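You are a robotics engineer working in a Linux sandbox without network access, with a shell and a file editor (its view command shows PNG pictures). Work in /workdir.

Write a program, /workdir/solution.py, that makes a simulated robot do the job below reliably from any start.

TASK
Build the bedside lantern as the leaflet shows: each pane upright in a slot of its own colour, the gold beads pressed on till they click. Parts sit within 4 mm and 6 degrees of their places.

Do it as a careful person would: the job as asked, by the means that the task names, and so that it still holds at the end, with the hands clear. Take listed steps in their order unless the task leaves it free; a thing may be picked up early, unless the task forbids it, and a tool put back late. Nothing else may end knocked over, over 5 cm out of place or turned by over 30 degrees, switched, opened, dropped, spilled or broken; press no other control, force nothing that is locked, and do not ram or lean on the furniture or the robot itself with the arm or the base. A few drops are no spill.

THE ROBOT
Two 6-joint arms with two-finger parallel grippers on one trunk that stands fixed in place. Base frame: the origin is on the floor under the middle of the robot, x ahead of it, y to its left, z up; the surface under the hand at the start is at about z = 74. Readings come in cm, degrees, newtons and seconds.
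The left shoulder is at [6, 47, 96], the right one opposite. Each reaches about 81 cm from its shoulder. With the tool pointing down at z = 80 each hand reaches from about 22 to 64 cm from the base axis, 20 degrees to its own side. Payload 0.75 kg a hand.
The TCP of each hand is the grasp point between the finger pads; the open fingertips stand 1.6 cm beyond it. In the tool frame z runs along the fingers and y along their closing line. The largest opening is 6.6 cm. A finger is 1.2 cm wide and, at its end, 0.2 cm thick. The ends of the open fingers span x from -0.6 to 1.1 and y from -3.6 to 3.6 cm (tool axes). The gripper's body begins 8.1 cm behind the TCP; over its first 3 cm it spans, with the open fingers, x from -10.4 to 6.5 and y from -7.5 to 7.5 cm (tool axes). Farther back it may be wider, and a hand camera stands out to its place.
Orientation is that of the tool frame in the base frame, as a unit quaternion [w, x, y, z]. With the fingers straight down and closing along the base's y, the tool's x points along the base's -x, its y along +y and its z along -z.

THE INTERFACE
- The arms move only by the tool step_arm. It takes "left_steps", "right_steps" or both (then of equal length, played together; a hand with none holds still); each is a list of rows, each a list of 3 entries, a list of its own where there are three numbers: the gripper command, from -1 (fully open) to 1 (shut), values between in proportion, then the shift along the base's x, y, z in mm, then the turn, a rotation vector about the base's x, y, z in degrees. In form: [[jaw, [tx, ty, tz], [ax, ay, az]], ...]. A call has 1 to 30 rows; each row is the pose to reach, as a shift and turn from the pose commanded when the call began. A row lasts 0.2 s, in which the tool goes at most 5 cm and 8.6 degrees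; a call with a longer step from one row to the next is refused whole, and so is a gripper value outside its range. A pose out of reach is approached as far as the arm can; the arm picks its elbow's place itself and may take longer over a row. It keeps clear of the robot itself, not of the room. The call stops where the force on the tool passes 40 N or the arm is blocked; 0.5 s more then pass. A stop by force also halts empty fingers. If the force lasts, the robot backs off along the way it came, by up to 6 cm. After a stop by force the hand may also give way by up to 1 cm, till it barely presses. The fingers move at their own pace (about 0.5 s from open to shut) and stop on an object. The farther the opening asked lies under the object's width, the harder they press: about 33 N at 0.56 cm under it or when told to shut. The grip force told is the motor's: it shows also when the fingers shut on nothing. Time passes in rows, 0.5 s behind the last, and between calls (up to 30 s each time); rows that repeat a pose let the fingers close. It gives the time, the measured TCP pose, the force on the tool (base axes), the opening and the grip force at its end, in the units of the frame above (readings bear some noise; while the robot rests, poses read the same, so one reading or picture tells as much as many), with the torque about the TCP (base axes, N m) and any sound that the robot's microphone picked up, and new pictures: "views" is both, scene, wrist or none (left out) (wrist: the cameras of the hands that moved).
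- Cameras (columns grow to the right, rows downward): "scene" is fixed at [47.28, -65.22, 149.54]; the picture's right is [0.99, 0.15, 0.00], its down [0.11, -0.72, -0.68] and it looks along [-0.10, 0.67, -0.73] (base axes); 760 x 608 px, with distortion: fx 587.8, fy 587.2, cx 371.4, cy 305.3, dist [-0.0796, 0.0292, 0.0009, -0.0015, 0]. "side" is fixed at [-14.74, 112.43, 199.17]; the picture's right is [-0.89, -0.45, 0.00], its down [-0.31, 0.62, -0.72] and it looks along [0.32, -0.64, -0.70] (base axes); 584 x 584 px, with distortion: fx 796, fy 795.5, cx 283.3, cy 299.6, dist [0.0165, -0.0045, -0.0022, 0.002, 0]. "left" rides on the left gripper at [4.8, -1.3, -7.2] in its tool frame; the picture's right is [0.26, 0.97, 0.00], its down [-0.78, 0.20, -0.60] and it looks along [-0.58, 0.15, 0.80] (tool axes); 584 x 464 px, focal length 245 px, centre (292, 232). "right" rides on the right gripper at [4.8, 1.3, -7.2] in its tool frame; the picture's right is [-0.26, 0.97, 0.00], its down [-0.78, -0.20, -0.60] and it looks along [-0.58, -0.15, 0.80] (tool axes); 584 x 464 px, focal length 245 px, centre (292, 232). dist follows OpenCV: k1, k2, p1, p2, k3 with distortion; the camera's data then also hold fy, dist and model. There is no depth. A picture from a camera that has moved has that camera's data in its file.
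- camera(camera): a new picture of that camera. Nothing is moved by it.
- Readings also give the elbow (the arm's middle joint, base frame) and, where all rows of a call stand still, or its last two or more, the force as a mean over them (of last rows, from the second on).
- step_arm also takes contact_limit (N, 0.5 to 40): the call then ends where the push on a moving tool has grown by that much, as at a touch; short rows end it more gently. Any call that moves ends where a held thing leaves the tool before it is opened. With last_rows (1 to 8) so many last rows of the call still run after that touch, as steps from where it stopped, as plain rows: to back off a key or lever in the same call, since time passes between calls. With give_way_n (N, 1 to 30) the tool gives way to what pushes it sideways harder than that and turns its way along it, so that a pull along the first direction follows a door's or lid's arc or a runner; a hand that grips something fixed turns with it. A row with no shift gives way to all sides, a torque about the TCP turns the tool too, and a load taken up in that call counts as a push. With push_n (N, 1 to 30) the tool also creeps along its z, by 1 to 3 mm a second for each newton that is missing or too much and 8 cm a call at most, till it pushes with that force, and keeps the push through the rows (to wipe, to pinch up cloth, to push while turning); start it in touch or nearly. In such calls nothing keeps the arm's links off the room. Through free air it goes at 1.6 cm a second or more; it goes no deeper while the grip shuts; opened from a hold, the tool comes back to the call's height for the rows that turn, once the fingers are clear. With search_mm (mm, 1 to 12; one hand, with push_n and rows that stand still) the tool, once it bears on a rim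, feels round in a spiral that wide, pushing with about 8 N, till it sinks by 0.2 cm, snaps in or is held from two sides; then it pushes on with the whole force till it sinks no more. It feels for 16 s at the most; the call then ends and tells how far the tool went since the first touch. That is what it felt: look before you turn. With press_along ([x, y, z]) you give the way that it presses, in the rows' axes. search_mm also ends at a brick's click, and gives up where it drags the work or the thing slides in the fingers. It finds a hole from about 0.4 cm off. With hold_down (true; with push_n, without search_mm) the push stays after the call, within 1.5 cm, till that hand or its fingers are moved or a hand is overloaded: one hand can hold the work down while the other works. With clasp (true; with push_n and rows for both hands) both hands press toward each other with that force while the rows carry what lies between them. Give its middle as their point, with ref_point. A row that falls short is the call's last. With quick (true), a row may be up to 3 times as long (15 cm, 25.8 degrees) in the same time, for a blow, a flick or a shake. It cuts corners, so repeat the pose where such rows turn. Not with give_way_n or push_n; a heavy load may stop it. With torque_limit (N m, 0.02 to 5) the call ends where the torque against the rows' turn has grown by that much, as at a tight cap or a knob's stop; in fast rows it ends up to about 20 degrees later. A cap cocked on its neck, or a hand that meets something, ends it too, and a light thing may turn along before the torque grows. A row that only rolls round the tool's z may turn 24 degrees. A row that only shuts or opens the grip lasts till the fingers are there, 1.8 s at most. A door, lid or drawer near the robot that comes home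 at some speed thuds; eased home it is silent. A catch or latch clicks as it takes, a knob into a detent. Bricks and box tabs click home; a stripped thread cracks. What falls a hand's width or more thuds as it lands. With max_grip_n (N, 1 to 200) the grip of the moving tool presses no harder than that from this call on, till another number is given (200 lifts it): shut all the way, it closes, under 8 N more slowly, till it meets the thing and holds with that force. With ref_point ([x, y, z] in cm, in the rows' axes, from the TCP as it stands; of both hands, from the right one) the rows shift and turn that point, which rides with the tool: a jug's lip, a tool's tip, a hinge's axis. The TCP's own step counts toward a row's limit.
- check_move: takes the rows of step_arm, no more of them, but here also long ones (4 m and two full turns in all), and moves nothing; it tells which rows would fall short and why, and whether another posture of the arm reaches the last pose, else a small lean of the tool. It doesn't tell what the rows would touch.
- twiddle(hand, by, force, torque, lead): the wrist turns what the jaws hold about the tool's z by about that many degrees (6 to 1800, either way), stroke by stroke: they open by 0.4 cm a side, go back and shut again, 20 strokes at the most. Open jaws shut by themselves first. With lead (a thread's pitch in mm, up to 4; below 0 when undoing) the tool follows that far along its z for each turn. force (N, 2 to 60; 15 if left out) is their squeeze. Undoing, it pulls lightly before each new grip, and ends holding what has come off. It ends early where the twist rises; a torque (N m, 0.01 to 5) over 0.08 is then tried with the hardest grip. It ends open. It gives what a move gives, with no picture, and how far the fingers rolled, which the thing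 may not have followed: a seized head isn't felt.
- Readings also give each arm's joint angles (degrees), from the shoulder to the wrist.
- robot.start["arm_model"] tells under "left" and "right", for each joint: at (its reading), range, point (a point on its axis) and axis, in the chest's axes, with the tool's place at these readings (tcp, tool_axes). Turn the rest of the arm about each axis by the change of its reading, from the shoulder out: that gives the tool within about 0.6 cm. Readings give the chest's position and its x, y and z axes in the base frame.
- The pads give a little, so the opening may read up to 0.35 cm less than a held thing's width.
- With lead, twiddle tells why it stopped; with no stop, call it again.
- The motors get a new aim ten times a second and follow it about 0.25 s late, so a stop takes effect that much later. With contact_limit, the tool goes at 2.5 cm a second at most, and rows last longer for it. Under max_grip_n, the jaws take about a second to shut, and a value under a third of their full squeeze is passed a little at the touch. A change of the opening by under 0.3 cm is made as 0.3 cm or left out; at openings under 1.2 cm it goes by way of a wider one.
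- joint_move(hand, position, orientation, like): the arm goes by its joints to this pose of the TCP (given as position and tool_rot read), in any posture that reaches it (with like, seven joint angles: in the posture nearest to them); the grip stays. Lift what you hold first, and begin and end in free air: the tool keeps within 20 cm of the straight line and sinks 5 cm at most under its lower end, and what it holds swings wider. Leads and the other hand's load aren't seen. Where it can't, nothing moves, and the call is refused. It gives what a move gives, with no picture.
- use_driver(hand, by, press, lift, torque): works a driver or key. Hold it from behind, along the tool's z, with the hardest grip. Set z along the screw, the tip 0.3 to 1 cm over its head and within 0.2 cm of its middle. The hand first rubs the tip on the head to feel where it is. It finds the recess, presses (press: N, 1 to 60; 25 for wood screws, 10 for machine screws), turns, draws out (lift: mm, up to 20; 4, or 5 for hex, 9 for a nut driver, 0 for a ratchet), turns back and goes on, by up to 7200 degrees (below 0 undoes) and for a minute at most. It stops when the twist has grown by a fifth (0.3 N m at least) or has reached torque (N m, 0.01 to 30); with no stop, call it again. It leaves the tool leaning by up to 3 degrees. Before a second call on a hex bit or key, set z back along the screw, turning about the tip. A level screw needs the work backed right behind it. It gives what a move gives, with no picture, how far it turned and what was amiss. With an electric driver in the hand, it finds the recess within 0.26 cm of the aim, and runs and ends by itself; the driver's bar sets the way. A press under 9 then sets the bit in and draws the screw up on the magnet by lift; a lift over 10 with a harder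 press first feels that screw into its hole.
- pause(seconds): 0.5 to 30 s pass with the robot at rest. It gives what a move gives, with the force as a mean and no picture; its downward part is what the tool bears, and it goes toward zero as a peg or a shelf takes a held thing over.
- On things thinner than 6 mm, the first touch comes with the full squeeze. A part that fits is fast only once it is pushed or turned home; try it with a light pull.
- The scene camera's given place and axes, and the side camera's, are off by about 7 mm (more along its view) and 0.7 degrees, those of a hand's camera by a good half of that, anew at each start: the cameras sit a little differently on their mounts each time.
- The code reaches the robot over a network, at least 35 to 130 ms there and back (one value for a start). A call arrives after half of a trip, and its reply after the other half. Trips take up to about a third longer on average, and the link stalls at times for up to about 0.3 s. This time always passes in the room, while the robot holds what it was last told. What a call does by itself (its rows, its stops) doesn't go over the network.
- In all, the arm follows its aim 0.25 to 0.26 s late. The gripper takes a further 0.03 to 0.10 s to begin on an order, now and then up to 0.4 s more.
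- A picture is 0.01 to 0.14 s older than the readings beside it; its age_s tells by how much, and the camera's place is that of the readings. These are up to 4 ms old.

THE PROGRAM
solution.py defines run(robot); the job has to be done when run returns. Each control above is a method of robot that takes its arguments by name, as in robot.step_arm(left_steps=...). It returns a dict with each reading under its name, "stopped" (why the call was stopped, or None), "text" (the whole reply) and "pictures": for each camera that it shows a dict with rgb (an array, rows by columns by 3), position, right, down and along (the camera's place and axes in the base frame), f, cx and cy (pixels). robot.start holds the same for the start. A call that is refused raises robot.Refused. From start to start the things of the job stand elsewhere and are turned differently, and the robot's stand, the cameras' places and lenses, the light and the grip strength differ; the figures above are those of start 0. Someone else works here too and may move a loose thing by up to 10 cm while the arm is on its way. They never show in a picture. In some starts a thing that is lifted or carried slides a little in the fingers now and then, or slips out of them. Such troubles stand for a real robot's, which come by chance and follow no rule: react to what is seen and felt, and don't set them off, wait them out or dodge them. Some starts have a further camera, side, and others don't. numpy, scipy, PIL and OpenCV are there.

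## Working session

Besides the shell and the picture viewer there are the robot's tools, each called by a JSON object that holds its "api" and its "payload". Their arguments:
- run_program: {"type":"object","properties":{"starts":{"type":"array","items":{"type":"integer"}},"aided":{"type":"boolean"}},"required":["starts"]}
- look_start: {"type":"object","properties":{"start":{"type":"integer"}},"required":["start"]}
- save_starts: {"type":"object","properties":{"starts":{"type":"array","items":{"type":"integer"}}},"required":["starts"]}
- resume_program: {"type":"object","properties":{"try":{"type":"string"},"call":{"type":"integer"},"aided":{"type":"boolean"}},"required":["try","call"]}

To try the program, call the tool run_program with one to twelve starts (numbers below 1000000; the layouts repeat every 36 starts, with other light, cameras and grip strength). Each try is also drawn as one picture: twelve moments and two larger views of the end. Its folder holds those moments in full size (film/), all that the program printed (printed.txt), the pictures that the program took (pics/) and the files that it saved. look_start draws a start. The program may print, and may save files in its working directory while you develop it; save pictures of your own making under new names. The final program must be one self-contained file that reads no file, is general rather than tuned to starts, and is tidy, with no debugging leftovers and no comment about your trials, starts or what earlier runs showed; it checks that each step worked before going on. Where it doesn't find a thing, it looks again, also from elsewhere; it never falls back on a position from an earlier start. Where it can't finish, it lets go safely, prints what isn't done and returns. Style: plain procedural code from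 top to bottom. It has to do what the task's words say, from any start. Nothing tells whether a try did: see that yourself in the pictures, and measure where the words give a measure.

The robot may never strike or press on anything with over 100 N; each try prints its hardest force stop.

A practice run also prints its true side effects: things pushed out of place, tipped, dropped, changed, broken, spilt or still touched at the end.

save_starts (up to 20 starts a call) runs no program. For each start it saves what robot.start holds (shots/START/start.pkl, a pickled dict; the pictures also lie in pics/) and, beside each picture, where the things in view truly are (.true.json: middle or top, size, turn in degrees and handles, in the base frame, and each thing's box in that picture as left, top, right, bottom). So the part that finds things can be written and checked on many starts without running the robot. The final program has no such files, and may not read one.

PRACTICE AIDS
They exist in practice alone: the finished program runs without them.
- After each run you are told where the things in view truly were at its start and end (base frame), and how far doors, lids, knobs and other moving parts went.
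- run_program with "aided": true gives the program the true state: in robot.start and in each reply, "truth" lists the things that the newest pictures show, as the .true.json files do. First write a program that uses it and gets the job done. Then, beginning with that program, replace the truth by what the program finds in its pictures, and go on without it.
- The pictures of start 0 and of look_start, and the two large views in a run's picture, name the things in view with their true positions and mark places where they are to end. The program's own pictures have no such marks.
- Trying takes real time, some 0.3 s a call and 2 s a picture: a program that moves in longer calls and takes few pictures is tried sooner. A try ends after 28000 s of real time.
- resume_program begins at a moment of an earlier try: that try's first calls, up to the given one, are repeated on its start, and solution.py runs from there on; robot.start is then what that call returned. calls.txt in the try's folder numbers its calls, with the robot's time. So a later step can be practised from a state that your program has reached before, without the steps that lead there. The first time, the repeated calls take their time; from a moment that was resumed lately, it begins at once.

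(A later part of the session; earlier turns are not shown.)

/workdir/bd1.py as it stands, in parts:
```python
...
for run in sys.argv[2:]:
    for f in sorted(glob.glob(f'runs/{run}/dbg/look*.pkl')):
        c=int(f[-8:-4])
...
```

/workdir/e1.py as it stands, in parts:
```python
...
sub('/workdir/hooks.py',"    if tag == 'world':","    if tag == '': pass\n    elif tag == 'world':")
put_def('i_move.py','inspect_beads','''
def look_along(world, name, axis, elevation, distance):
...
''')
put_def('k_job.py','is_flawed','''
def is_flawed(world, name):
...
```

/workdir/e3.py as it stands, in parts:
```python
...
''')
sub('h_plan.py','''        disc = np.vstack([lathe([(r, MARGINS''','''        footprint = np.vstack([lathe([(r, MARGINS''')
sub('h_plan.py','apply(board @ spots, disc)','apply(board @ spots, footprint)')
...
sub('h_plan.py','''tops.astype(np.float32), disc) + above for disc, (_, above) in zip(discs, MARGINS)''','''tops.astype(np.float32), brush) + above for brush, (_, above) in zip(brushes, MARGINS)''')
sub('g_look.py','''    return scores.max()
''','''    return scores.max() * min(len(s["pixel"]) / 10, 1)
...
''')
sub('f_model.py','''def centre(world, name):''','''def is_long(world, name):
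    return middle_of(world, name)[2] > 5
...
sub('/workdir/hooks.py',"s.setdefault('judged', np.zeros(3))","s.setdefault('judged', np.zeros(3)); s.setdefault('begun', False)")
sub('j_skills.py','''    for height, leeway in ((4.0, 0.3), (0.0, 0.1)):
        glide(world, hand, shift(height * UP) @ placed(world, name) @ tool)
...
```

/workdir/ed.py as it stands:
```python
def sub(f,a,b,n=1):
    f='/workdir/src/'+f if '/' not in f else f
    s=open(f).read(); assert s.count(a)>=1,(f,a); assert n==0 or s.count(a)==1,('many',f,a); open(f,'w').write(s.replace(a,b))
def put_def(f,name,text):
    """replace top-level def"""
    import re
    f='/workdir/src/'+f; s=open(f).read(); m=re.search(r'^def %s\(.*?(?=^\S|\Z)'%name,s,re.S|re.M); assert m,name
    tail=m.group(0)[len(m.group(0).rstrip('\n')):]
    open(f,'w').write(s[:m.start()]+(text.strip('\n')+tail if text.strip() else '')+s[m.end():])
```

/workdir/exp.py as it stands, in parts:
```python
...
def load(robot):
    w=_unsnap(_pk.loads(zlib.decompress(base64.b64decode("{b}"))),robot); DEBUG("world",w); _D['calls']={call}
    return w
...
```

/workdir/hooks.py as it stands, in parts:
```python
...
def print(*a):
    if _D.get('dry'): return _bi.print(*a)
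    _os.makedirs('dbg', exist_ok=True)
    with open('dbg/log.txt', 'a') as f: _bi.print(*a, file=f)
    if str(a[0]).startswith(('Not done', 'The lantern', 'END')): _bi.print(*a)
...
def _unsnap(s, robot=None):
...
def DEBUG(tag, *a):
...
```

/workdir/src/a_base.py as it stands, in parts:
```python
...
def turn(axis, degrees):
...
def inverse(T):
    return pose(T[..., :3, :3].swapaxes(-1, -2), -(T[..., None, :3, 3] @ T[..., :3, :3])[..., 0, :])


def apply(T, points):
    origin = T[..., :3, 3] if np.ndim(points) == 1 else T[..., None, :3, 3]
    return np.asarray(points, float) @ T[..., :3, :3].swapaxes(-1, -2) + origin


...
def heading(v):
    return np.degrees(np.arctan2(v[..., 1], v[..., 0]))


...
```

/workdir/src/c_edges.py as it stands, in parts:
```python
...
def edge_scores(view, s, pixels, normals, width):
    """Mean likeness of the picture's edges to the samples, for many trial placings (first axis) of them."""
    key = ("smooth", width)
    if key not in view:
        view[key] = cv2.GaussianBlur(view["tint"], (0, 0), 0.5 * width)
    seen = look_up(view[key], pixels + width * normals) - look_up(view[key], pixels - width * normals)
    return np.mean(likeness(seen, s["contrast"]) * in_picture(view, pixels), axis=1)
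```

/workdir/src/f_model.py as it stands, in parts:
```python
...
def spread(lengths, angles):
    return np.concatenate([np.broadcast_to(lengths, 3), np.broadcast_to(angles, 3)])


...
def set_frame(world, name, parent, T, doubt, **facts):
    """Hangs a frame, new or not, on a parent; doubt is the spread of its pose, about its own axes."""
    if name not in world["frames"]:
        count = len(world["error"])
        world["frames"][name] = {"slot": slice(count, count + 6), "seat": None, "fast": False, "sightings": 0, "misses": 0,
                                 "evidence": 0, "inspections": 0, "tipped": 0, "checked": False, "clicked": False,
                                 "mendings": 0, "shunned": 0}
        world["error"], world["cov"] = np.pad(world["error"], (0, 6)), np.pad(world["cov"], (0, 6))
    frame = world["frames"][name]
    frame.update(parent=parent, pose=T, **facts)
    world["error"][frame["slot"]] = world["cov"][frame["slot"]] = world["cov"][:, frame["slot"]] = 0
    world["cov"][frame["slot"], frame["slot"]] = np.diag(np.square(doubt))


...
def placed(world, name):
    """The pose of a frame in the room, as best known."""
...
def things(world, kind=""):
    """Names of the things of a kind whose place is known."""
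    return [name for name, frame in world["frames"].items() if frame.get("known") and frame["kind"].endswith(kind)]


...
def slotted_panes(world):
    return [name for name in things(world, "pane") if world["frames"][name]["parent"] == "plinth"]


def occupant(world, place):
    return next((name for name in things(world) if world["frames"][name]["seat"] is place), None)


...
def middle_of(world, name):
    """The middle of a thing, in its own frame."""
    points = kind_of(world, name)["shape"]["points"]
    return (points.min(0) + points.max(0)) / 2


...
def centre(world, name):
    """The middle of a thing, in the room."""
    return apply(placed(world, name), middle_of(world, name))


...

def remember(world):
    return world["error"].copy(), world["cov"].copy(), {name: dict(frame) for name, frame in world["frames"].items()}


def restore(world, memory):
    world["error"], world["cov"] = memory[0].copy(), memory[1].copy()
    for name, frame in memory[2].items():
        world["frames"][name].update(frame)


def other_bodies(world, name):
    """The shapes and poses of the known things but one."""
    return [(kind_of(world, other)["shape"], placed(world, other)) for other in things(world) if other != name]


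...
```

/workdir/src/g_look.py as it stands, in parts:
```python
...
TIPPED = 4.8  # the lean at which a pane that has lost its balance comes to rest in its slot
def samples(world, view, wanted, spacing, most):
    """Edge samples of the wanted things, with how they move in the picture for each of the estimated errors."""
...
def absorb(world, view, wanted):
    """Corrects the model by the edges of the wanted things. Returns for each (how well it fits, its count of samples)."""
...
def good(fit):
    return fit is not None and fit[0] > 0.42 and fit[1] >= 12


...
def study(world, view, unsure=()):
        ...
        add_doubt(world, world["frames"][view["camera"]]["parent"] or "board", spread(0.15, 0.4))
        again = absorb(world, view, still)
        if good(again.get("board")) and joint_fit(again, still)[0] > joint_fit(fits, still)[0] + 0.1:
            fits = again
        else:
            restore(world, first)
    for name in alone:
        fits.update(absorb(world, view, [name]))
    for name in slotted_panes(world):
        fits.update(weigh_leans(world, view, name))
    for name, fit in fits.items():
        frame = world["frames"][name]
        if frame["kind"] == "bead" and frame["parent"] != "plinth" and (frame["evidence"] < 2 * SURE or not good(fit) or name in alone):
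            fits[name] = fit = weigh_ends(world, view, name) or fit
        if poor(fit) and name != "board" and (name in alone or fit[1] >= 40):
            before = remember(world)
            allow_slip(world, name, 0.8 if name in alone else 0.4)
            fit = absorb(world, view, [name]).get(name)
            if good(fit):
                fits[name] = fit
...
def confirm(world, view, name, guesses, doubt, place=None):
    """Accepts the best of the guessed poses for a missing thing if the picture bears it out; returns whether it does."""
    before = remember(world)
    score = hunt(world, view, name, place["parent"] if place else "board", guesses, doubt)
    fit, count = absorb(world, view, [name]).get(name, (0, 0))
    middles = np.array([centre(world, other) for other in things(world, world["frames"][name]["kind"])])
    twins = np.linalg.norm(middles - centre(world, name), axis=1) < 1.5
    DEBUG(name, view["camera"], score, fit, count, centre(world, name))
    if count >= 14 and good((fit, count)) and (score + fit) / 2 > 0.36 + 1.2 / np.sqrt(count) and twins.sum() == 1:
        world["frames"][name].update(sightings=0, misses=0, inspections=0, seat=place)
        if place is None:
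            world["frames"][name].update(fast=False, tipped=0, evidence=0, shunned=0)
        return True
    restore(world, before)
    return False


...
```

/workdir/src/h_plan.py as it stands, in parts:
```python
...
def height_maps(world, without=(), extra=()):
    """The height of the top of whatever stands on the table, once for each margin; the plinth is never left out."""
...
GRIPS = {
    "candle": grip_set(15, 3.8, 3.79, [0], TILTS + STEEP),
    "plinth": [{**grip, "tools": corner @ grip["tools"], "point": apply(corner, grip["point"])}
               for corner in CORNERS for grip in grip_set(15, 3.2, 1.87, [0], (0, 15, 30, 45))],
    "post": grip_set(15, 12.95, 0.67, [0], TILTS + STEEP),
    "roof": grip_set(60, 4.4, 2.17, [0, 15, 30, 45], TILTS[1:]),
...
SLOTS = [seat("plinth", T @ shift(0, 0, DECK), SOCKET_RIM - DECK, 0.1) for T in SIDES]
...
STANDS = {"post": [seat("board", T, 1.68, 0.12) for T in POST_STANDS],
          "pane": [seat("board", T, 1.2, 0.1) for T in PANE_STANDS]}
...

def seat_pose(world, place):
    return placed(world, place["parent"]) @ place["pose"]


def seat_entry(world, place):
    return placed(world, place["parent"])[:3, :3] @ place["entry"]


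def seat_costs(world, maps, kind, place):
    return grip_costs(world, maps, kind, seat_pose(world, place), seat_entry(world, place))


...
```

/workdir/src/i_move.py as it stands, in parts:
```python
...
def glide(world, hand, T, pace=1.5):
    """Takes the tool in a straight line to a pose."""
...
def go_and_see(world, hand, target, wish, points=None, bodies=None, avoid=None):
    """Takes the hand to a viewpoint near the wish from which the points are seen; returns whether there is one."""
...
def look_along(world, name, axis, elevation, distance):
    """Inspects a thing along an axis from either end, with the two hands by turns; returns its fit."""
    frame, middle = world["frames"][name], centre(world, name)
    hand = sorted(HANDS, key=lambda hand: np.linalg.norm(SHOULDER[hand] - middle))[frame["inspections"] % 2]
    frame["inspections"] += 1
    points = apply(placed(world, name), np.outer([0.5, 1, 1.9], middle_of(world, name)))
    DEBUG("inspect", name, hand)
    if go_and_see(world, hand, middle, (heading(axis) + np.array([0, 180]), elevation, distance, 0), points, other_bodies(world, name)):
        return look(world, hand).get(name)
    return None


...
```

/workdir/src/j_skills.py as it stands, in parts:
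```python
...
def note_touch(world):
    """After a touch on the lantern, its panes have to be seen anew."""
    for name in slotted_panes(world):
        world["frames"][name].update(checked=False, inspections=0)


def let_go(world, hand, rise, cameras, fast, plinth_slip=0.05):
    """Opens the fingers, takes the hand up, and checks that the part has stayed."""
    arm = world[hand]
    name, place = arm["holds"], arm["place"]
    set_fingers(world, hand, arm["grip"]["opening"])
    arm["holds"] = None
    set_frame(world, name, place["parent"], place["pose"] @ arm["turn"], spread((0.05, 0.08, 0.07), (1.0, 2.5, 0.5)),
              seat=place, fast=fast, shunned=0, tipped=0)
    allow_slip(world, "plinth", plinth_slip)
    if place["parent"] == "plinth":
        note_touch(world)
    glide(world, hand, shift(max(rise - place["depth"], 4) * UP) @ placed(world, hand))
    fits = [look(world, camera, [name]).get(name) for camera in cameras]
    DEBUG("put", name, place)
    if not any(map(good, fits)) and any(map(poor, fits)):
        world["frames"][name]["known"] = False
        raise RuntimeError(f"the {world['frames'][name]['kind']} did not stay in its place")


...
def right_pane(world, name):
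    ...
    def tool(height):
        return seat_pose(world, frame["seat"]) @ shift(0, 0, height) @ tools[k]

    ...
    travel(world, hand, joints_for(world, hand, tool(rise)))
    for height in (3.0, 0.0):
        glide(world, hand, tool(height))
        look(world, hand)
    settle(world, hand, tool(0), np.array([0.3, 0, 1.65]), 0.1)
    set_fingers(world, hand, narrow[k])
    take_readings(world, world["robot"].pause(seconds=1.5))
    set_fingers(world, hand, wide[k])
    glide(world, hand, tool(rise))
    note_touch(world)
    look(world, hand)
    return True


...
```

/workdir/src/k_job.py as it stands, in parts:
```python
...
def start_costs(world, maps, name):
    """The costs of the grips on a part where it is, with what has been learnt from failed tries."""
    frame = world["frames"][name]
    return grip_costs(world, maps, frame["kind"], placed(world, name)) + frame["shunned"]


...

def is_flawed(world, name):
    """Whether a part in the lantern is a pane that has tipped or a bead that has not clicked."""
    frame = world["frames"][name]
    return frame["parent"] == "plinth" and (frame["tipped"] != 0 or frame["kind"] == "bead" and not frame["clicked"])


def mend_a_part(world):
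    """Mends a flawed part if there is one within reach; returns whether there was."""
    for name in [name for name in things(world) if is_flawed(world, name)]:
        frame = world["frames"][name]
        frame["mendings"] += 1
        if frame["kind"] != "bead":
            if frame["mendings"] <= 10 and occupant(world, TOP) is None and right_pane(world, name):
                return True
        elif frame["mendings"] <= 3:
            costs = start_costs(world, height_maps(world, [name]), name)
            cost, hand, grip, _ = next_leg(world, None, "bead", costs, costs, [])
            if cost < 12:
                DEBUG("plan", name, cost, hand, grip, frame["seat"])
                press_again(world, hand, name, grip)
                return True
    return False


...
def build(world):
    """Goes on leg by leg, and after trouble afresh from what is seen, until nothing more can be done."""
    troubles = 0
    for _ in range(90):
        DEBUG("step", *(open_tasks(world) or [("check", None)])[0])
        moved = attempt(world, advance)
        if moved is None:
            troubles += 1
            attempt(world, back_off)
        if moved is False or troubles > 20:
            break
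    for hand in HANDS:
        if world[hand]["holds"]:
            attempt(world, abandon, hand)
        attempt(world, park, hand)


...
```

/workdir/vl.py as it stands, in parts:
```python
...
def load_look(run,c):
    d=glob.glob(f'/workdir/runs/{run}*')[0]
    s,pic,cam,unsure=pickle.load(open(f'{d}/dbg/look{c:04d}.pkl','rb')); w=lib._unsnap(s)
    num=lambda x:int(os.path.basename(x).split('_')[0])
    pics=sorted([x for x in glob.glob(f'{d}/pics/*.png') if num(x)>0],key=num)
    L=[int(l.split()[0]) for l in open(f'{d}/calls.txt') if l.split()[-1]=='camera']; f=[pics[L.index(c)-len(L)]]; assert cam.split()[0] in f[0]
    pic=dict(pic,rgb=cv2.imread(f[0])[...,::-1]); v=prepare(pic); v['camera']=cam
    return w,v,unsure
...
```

View /workdir/v/a.png

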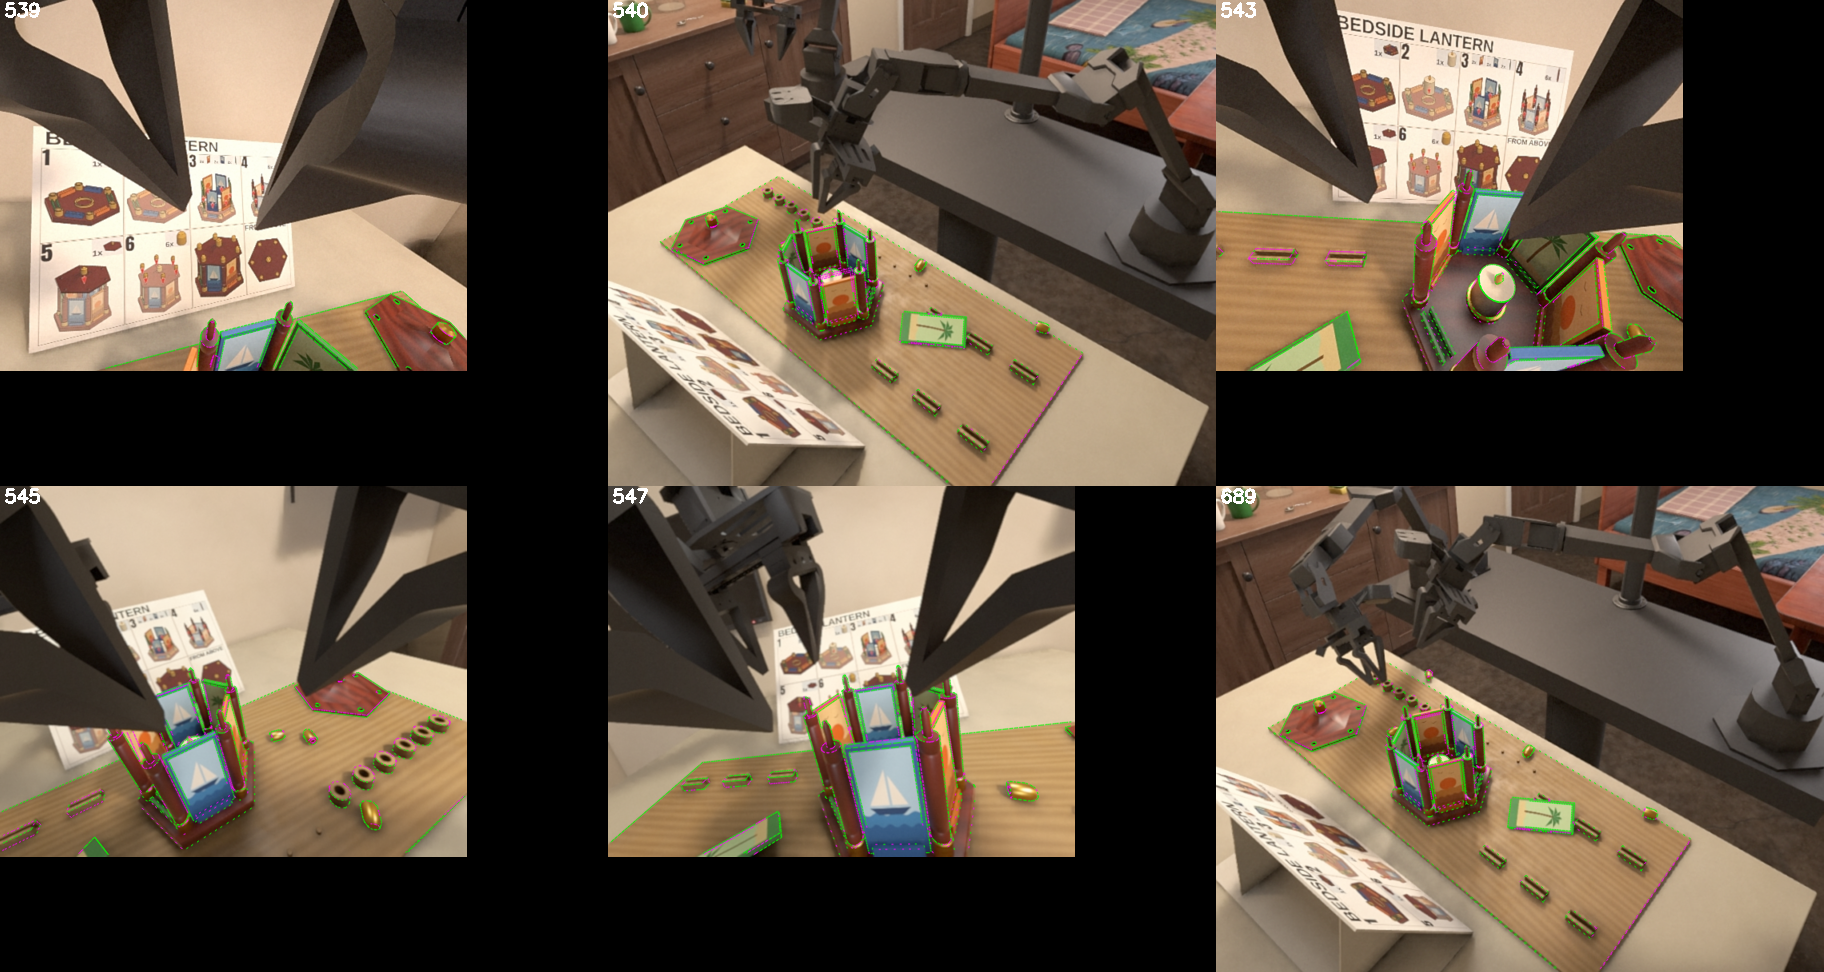

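```bash
cd /workdir && export OMP_NUM_THREADS=1 OPENBLAS_NUM_THREADS=1; cat > t1.py <<'EOF'
from vl import *
import lib
lib.DEBUG=lambda *a:None
w=lib._unsnap(pickle.load(open('runs/041_start41/dbg/end.pkl','rb')))
n='pane 2'; kind='green pane'; print(placed(w,n)[:3],centre(w,n))
maps=height_maps(w,[n]); G=GRIPS[kind]
print('tilt',[int(round(np.degrees(np.arccos(-g['tools'][0][2,2])))) for g in G])
f=lambda c:' '.join('%d:%.0f'%(i,x) for i,x in enumerate(c.min(0)) if x<99)
print('start',f(start_costs(w,maps,n))); 
for k in range(6): print('finish',k,f(seat_costs(w,height_maps(w,[n,occupant(w,SLOTS[k])]),kind,SLOTS[k])))
for sp in STANDS['pane']: print(sp['pose'][:2,3],f(seat_costs(w,maps,kind,sp)))
EOF
python3 t1.py; cat > t2.py <<'EOF'
from vl import *
import lib
lib.DEBUG=lambda *a:None
run=sys.argv[1]
for f in sorted(glob.glob(f'runs/{run}/dbg/look*.pkl')):
    c=int(f[-8:-4])
    if not 536<c<590: continue
    w,v,u=load_look(run,c); absorb(w,v,[n for n in things(w) if n not in slotted_panes(w)]); o=''
    for name in ('pane 0','pane 5','pane 3'):
        if name not in things(w): o+=' '*26; continue
        fr=w['frames'][name]; m=remember(w); sc=[];cnt=[]
        for lean in (-4.8,0,4.8):
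            set_frame(w,name,'plinth',fr['seat']['pose']@turn('y',lean),np.zeros(6)); s=samples(w,v,[name],3.,200); ax=fr['slot'].start+4
            t=[] if s is None else np.flatnonzero(np.abs(s['across'][:,ax])*4.8>2.5); cnt.append(len(t))
            if len(t)<5: sc.append(0); continue
            s={k:x[t] for k,x in s.items()}
            sc.append(edge_scores(v,s,s['pixel']+np.array([-.6,0,.6])[:,None,None]*s['slope'][:,:,ax],s['normal'],1.5).max())
        restore(w,m); o+=' | %2d %2d %2d /%3d %3d %3d  '%(*(100*np.array(sc)),*cnt)
    print(c,v['camera'][0],o)
EOF
python3 t2.py 041_start41
```

```text
[[-0.29 -0.78 -0.55 48.18]
 [-0.19 -0.52  0.83 17.33]
 [-0.94  0.35 -0.   75.85]] [44.99 22.14 75.85]
tilt [60, 45, 30, 15, 0, 15, 30, 45, 52, 60, 68, 60, 45, 30, 15, 0, 15, 30, 45, 52, 60, 68, 60, 75, 90, 105]
start 
finish 0 
finish 1 1:4 6:0 7:3
finish 2 2:1 6:1 7:2 8:17
finish 3 1:2 2:1 6:0 7:2 8:17
finish 4 7:2
finish 5 7:2
[-9.5 18. ] 0:1 1:1 2:0 3:0 4:0 5:0 6:0 7:0 8:1 9:1 10:2 11:1 12:1 13:0 14:0 15:0 16:0 17:0 18:1 19:1 20:2 21:3 22:3 23:4
[-9.5 27. ] 0:0 1:0 2:0 3:0 4:0 5:0 6:0 7:0 8:1 9:1 10:1 11:2 12:1 13:0 14:0 15:0 16:0 17:0 18:1 19:2 20:3 22:4
[-9.5 36. ] 0:0 1:0 2:0 3:0 4:0 5:0 6:0 7:1 8:1 9:1 10:1 12:1 13:0 14:0 15:0 16:0 17:1
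[ 5.5 18. ] 0:1 1:0 2:0 3:0 4:1 5:0 6:0 7:0 8:0 9:1 10:1 11:2 12:1 13:1 14:1 15:1 16:0 17:0 18:1 19:1 20:2 21:2 22:2 23:4 24:5
[ 5.5 27. ] 0:1 1:0 2:0 3:0 4:0 5:0 6:0 7:0 8:0 9:1 10:1 11:2 12:2 13:1 14:1 15:0 16:0 17:0 18:1 19:2 20:3 22:4
[ 5.5 36. ] 0:1 1:0 2:0 3:0 4:0 5:0 6:0 7:0 8:0 9:1 10:1 13:2 14:1 15:0 16:0 17:0
539 l  | 16  3 51 / 15  19  33   |  0  0  0 /  0   0   0   |  5 80  2 /111 118 109  
540 s  |  8  8 65 / 40  42  41   | 39  2  8 / 38  37  37   |  3 43 10 / 50  65  71  
543 l  | 26  7 55 / 69  75  71   | 13  6  3 /101  89  74   |  2 83  4 / 60  60  68  
545 r  |  3 15 55 / 23  17   5   | 13 41 13 / 43  41  57   |  0 57  0 / 41  41  27  
547 r  |  5 18 45 / 63  62  58   |  8 27 12 / 50  56  58   |  1 55  0 / 49  48   0  
552 s                            | 40  2  8 / 38  37  37   |  3 44 10 / 50  65  71  
553 s  | 16  0 75 / 27  27  28   | 19 27  5 / 29  30  31   | 13 85  0 / 29  27  28  
557 l  | 14  5 54 / 82 104  97   |  5 10  0 / 74  52  36   |  5 86  6 / 89  55  54  
559 l  | 23  5 52 / 80  77  64   | 10 32  1 / 56  42  33   |  5 81  6 / 54  45  46  
564 l  | 63  4 14 / 15  18  32   |  0  0  0 /  0   0   0   |  8 76  1 /113 117 113  
565 s  | 56  0  0 / 40  42  41   | 42  2  8 / 38  37  37   |  3 43 10 / 50  65  72  
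568 l  | 63  5  9 / 71  62  71   | 24 44  1 / 56  41  41   |  7 62  4 /101  84  68  
570 r                            | 10 22 12 / 71  67  70   |  0 69 17 / 33  33  32  
572 l  | 62  6  9 / 72  57  64   | 17 37  6 / 47  32  33   |  8 69  5 / 89  78  68  
574 l  | 74  2 14 / 44  37  43   | 25 23  6 / 93  81  64   |  8 65  8 / 76  68  65  
576 r  | 66  4  6 / 83  75  50   | 11  0 15 / 21   0  26   |  2 50  0 / 40  25   0  
578 r  | 84  7 17 / 19  10   5   | 11 34 17 / 54  46  68   |  0 54  0 / 37  37  24  
582 l  | 55  4  9 / 82 110 100   |  3  7  0 / 71  46  29   | 14 87  5 / 94  54  51  
584 l  | 73  7 10 / 87  80  65   |  8 31  2 / 63  49  39   | 15 82  8 / 52  44  42  
589 l  | 15  3 54 / 14  19  29   |  0  0  0 /  0   0   0   |  4 79  1 /109 116 113  
```

```bash
cd /workdir && cat > e4.py <<'EOF'
from ed import *
put_def('g_look.py','weigh_leans','''
def lean_score(world, view, name, lean):
    """Gives a pane this lean in its slot; returns how well the edges that a lean would shift match, and their count."""
    frame = world["frames"][name]
    set_frame(world, name, "plinth", frame["seat"]["pose"] @ turn("y", lean), spread(0.06, 0.7))
    s, axis = samples(world, view, [name], 3.0, 200), frame["slot"].start + 4
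    telling = [] if s is None else np.flatnonzero(np.abs(s["across"][:, axis]) * TIPPED > 2.5)
    if len(telling) == 0:
        return 0.0, 0
    s = {key: v[telling] for key, v in s.items()}
    pixels = s["pixel"] + np.multiply.outer([-0.6, 0, 0.6], s["slope"][:, :, axis])
    return edge_scores(view, s, pixels, s["normal"], 1.5).max(), len(telling)


def weigh_leans(world, view, name):
    """Tests whether a pane in a slot is upright or has tipped to either side. If the picture shows clearly that the
    model has it wrong, corrects the model and returns the new fits."""
    before, leans = remember(world), (-TIPPED, 0, TIPPED)
    scores, counts = np.transpose([lean_score(world, view, name, lean) for lean in leans])
    restore(world, before)
    best = scores.argmax()
    if counts[best] < 20 or counts.min() < 14 or scores[best] < max(0.35, 2.2 * np.median(scores)):
        return {}
    world["frames"][name]["checked"] = True
    if abs(leans[best] - lean_of(world, name)) < 0.65 * TIPPED:
        return {}
    DEBUG("tipped", name, view["camera"], counts, scores)
    lean_score(world, view, name, leans[best])
    return absorb(world, view, [name])
''')
sub('g_look.py','''    for name in slotted_panes(world):
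        fits.update(weigh_leans(world, view, name))
''','''    for name in slotted_panes(world):
        if name in fits and not (world["frames"][name]["checked"] and good(fits[name])):
            fits.update(weigh_leans(world, view, name))
''')
sub('f_model.py','''def remember(world):''','''def seat_pose(world, place):
    return placed(world, place["parent"]) @ place["pose"]


def lean_of(world, name):
    """How far a pane leans outward in its slot."""
    return np.degrees((inverse(seat_pose(world, world["frames"][name]["seat"])) @ placed(world, name))[0, 2])


def remember(world):''')
sub('h_plan.py','''def seat_pose(world, place):
    return placed(world, place["parent"]) @ place["pose"]


''','')
sub('f_model.py','"tipped": 0, ','')
sub('g_look.py','fast=False, tipped=0,','fast=False,')
sub('j_skills.py',', shunned=0, tipped=0)',', shunned=0, mendings=0)')
sub('j_skills.py','''    set_frame(world, name, place["parent"], place["pose"] @ arm["turn"], spread((0.05, 0.08, 0.07), (1.0, 2.5, 0.5)),
              seat=place, fast=fast, shunned=0, mendings=0)''','''    set_frame(world, name, place["parent"], place["pose"] @ arm["turn"], spread((0.05, 0.08, 0.07), (1.0, 2.5, 0.5)),
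              seat=place, fast=fast, shunned=0)''')
sub('j_skills.py','''    glide(world, hand, tool(rise))
    note_touch(world)
''','''    glide(world, hand, tool(rise))
    set_frame(world, name, "plinth", frame["seat"]["pose"], spread(0.06, (0.5, 1.5, 0.5)))
    note_touch(world)
''')
sub('j_skills.py','''        world["frames"][name].update(checked=False, inspections=0)
''','''        world["frames"][name].update(checked=False, inspections=0)
''')
put_def('k_job.py','is_flawed','''
def is_flawed(world, name):
    """Whether a part in the lantern is a bead that has not clicked or a pane that leans too far to stay up."""
    frame = world["frames"][name]
    if frame["kind"] == "bead":
        return frame["parent"] == "plinth" and not frame["clicked"]
    return name in slotted_panes(world) and abs(lean_of(world, name)) > 1.7
''')
sub('k_job.py','frame["mendings"] <= 10 and','frame["mendings"] <= 12 and')
sub('i_move.py','''    points = apply(placed(world, name), np.outer([0.5, 1, 1.9], middle_of(world, name)))
    DEBUG("inspect", name, hand)
    if go_and_see(world, hand, middle, (heading(axis) + np.array([0, 180]), elevation, distance, 0), points, other_bodies(world, name)):
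''','''    points = apply(placed(world, name), np.outer([0.8, 1.4, 1.9], middle_of(world, name)))
    wish = (heading(axis) + np.array([0, 180]), elevation, distance, 0)
    DEBUG("inspect", name, hand)
    if go_and_see(world, hand, points[1], wish, points, other_bodies(world, name)):
''')
sub('k_job.py','for _ in range(90):','for _ in range(130):')
EOF
python3 e4.py; export OMP_NUM_THREADS=1 OPENBLAS_NUM_THREADS=1; cat dall.sh; sh dall.sh 3 2>&1 | tail -5 | cut -c1-300; ./build.sh
```

```text
export OMP_NUM_THREADS=1 OPENBLAS_NUM_THREADS=1
mkdir -p /tmp/dry; echo "$@" | tr ' ' '\n' | xargs -P2 -I{} sh -c 'python3 dry.py {} > /tmp/dry/{}.txt 2>&1'
for n in "$@"; do python3 - $n <<'PY'
import sys,re
n=sys.argv[1]; t=open(f'/tmp/dry/{n}.txt').read()
P=re.findall(r' plan (\w+)\s?\d? cost (\S+) (\w)\w+ width (\S+) tilt (\S+) -> (\S+)',t)
hard=' '.join(f"{k[:2]}{h}{ti}{'e' if w=='2.37' else ''}:{float(c):.0f}>{d[:6]}" for k,c,h,w,ti,d in P if float(c)>3)
print(n,len(P),'trouble',t.count('Trouble'),re.findall(r'Not done.*|Error.*',t),re.findall(r'END t=\d+',t),hard[:150],re.findall(r'drag (.*)',t))
PY
done
3 21 trouble 0 [] ['END t=1871'] por15:3>stand0 bel-60:5>pin4 []
```

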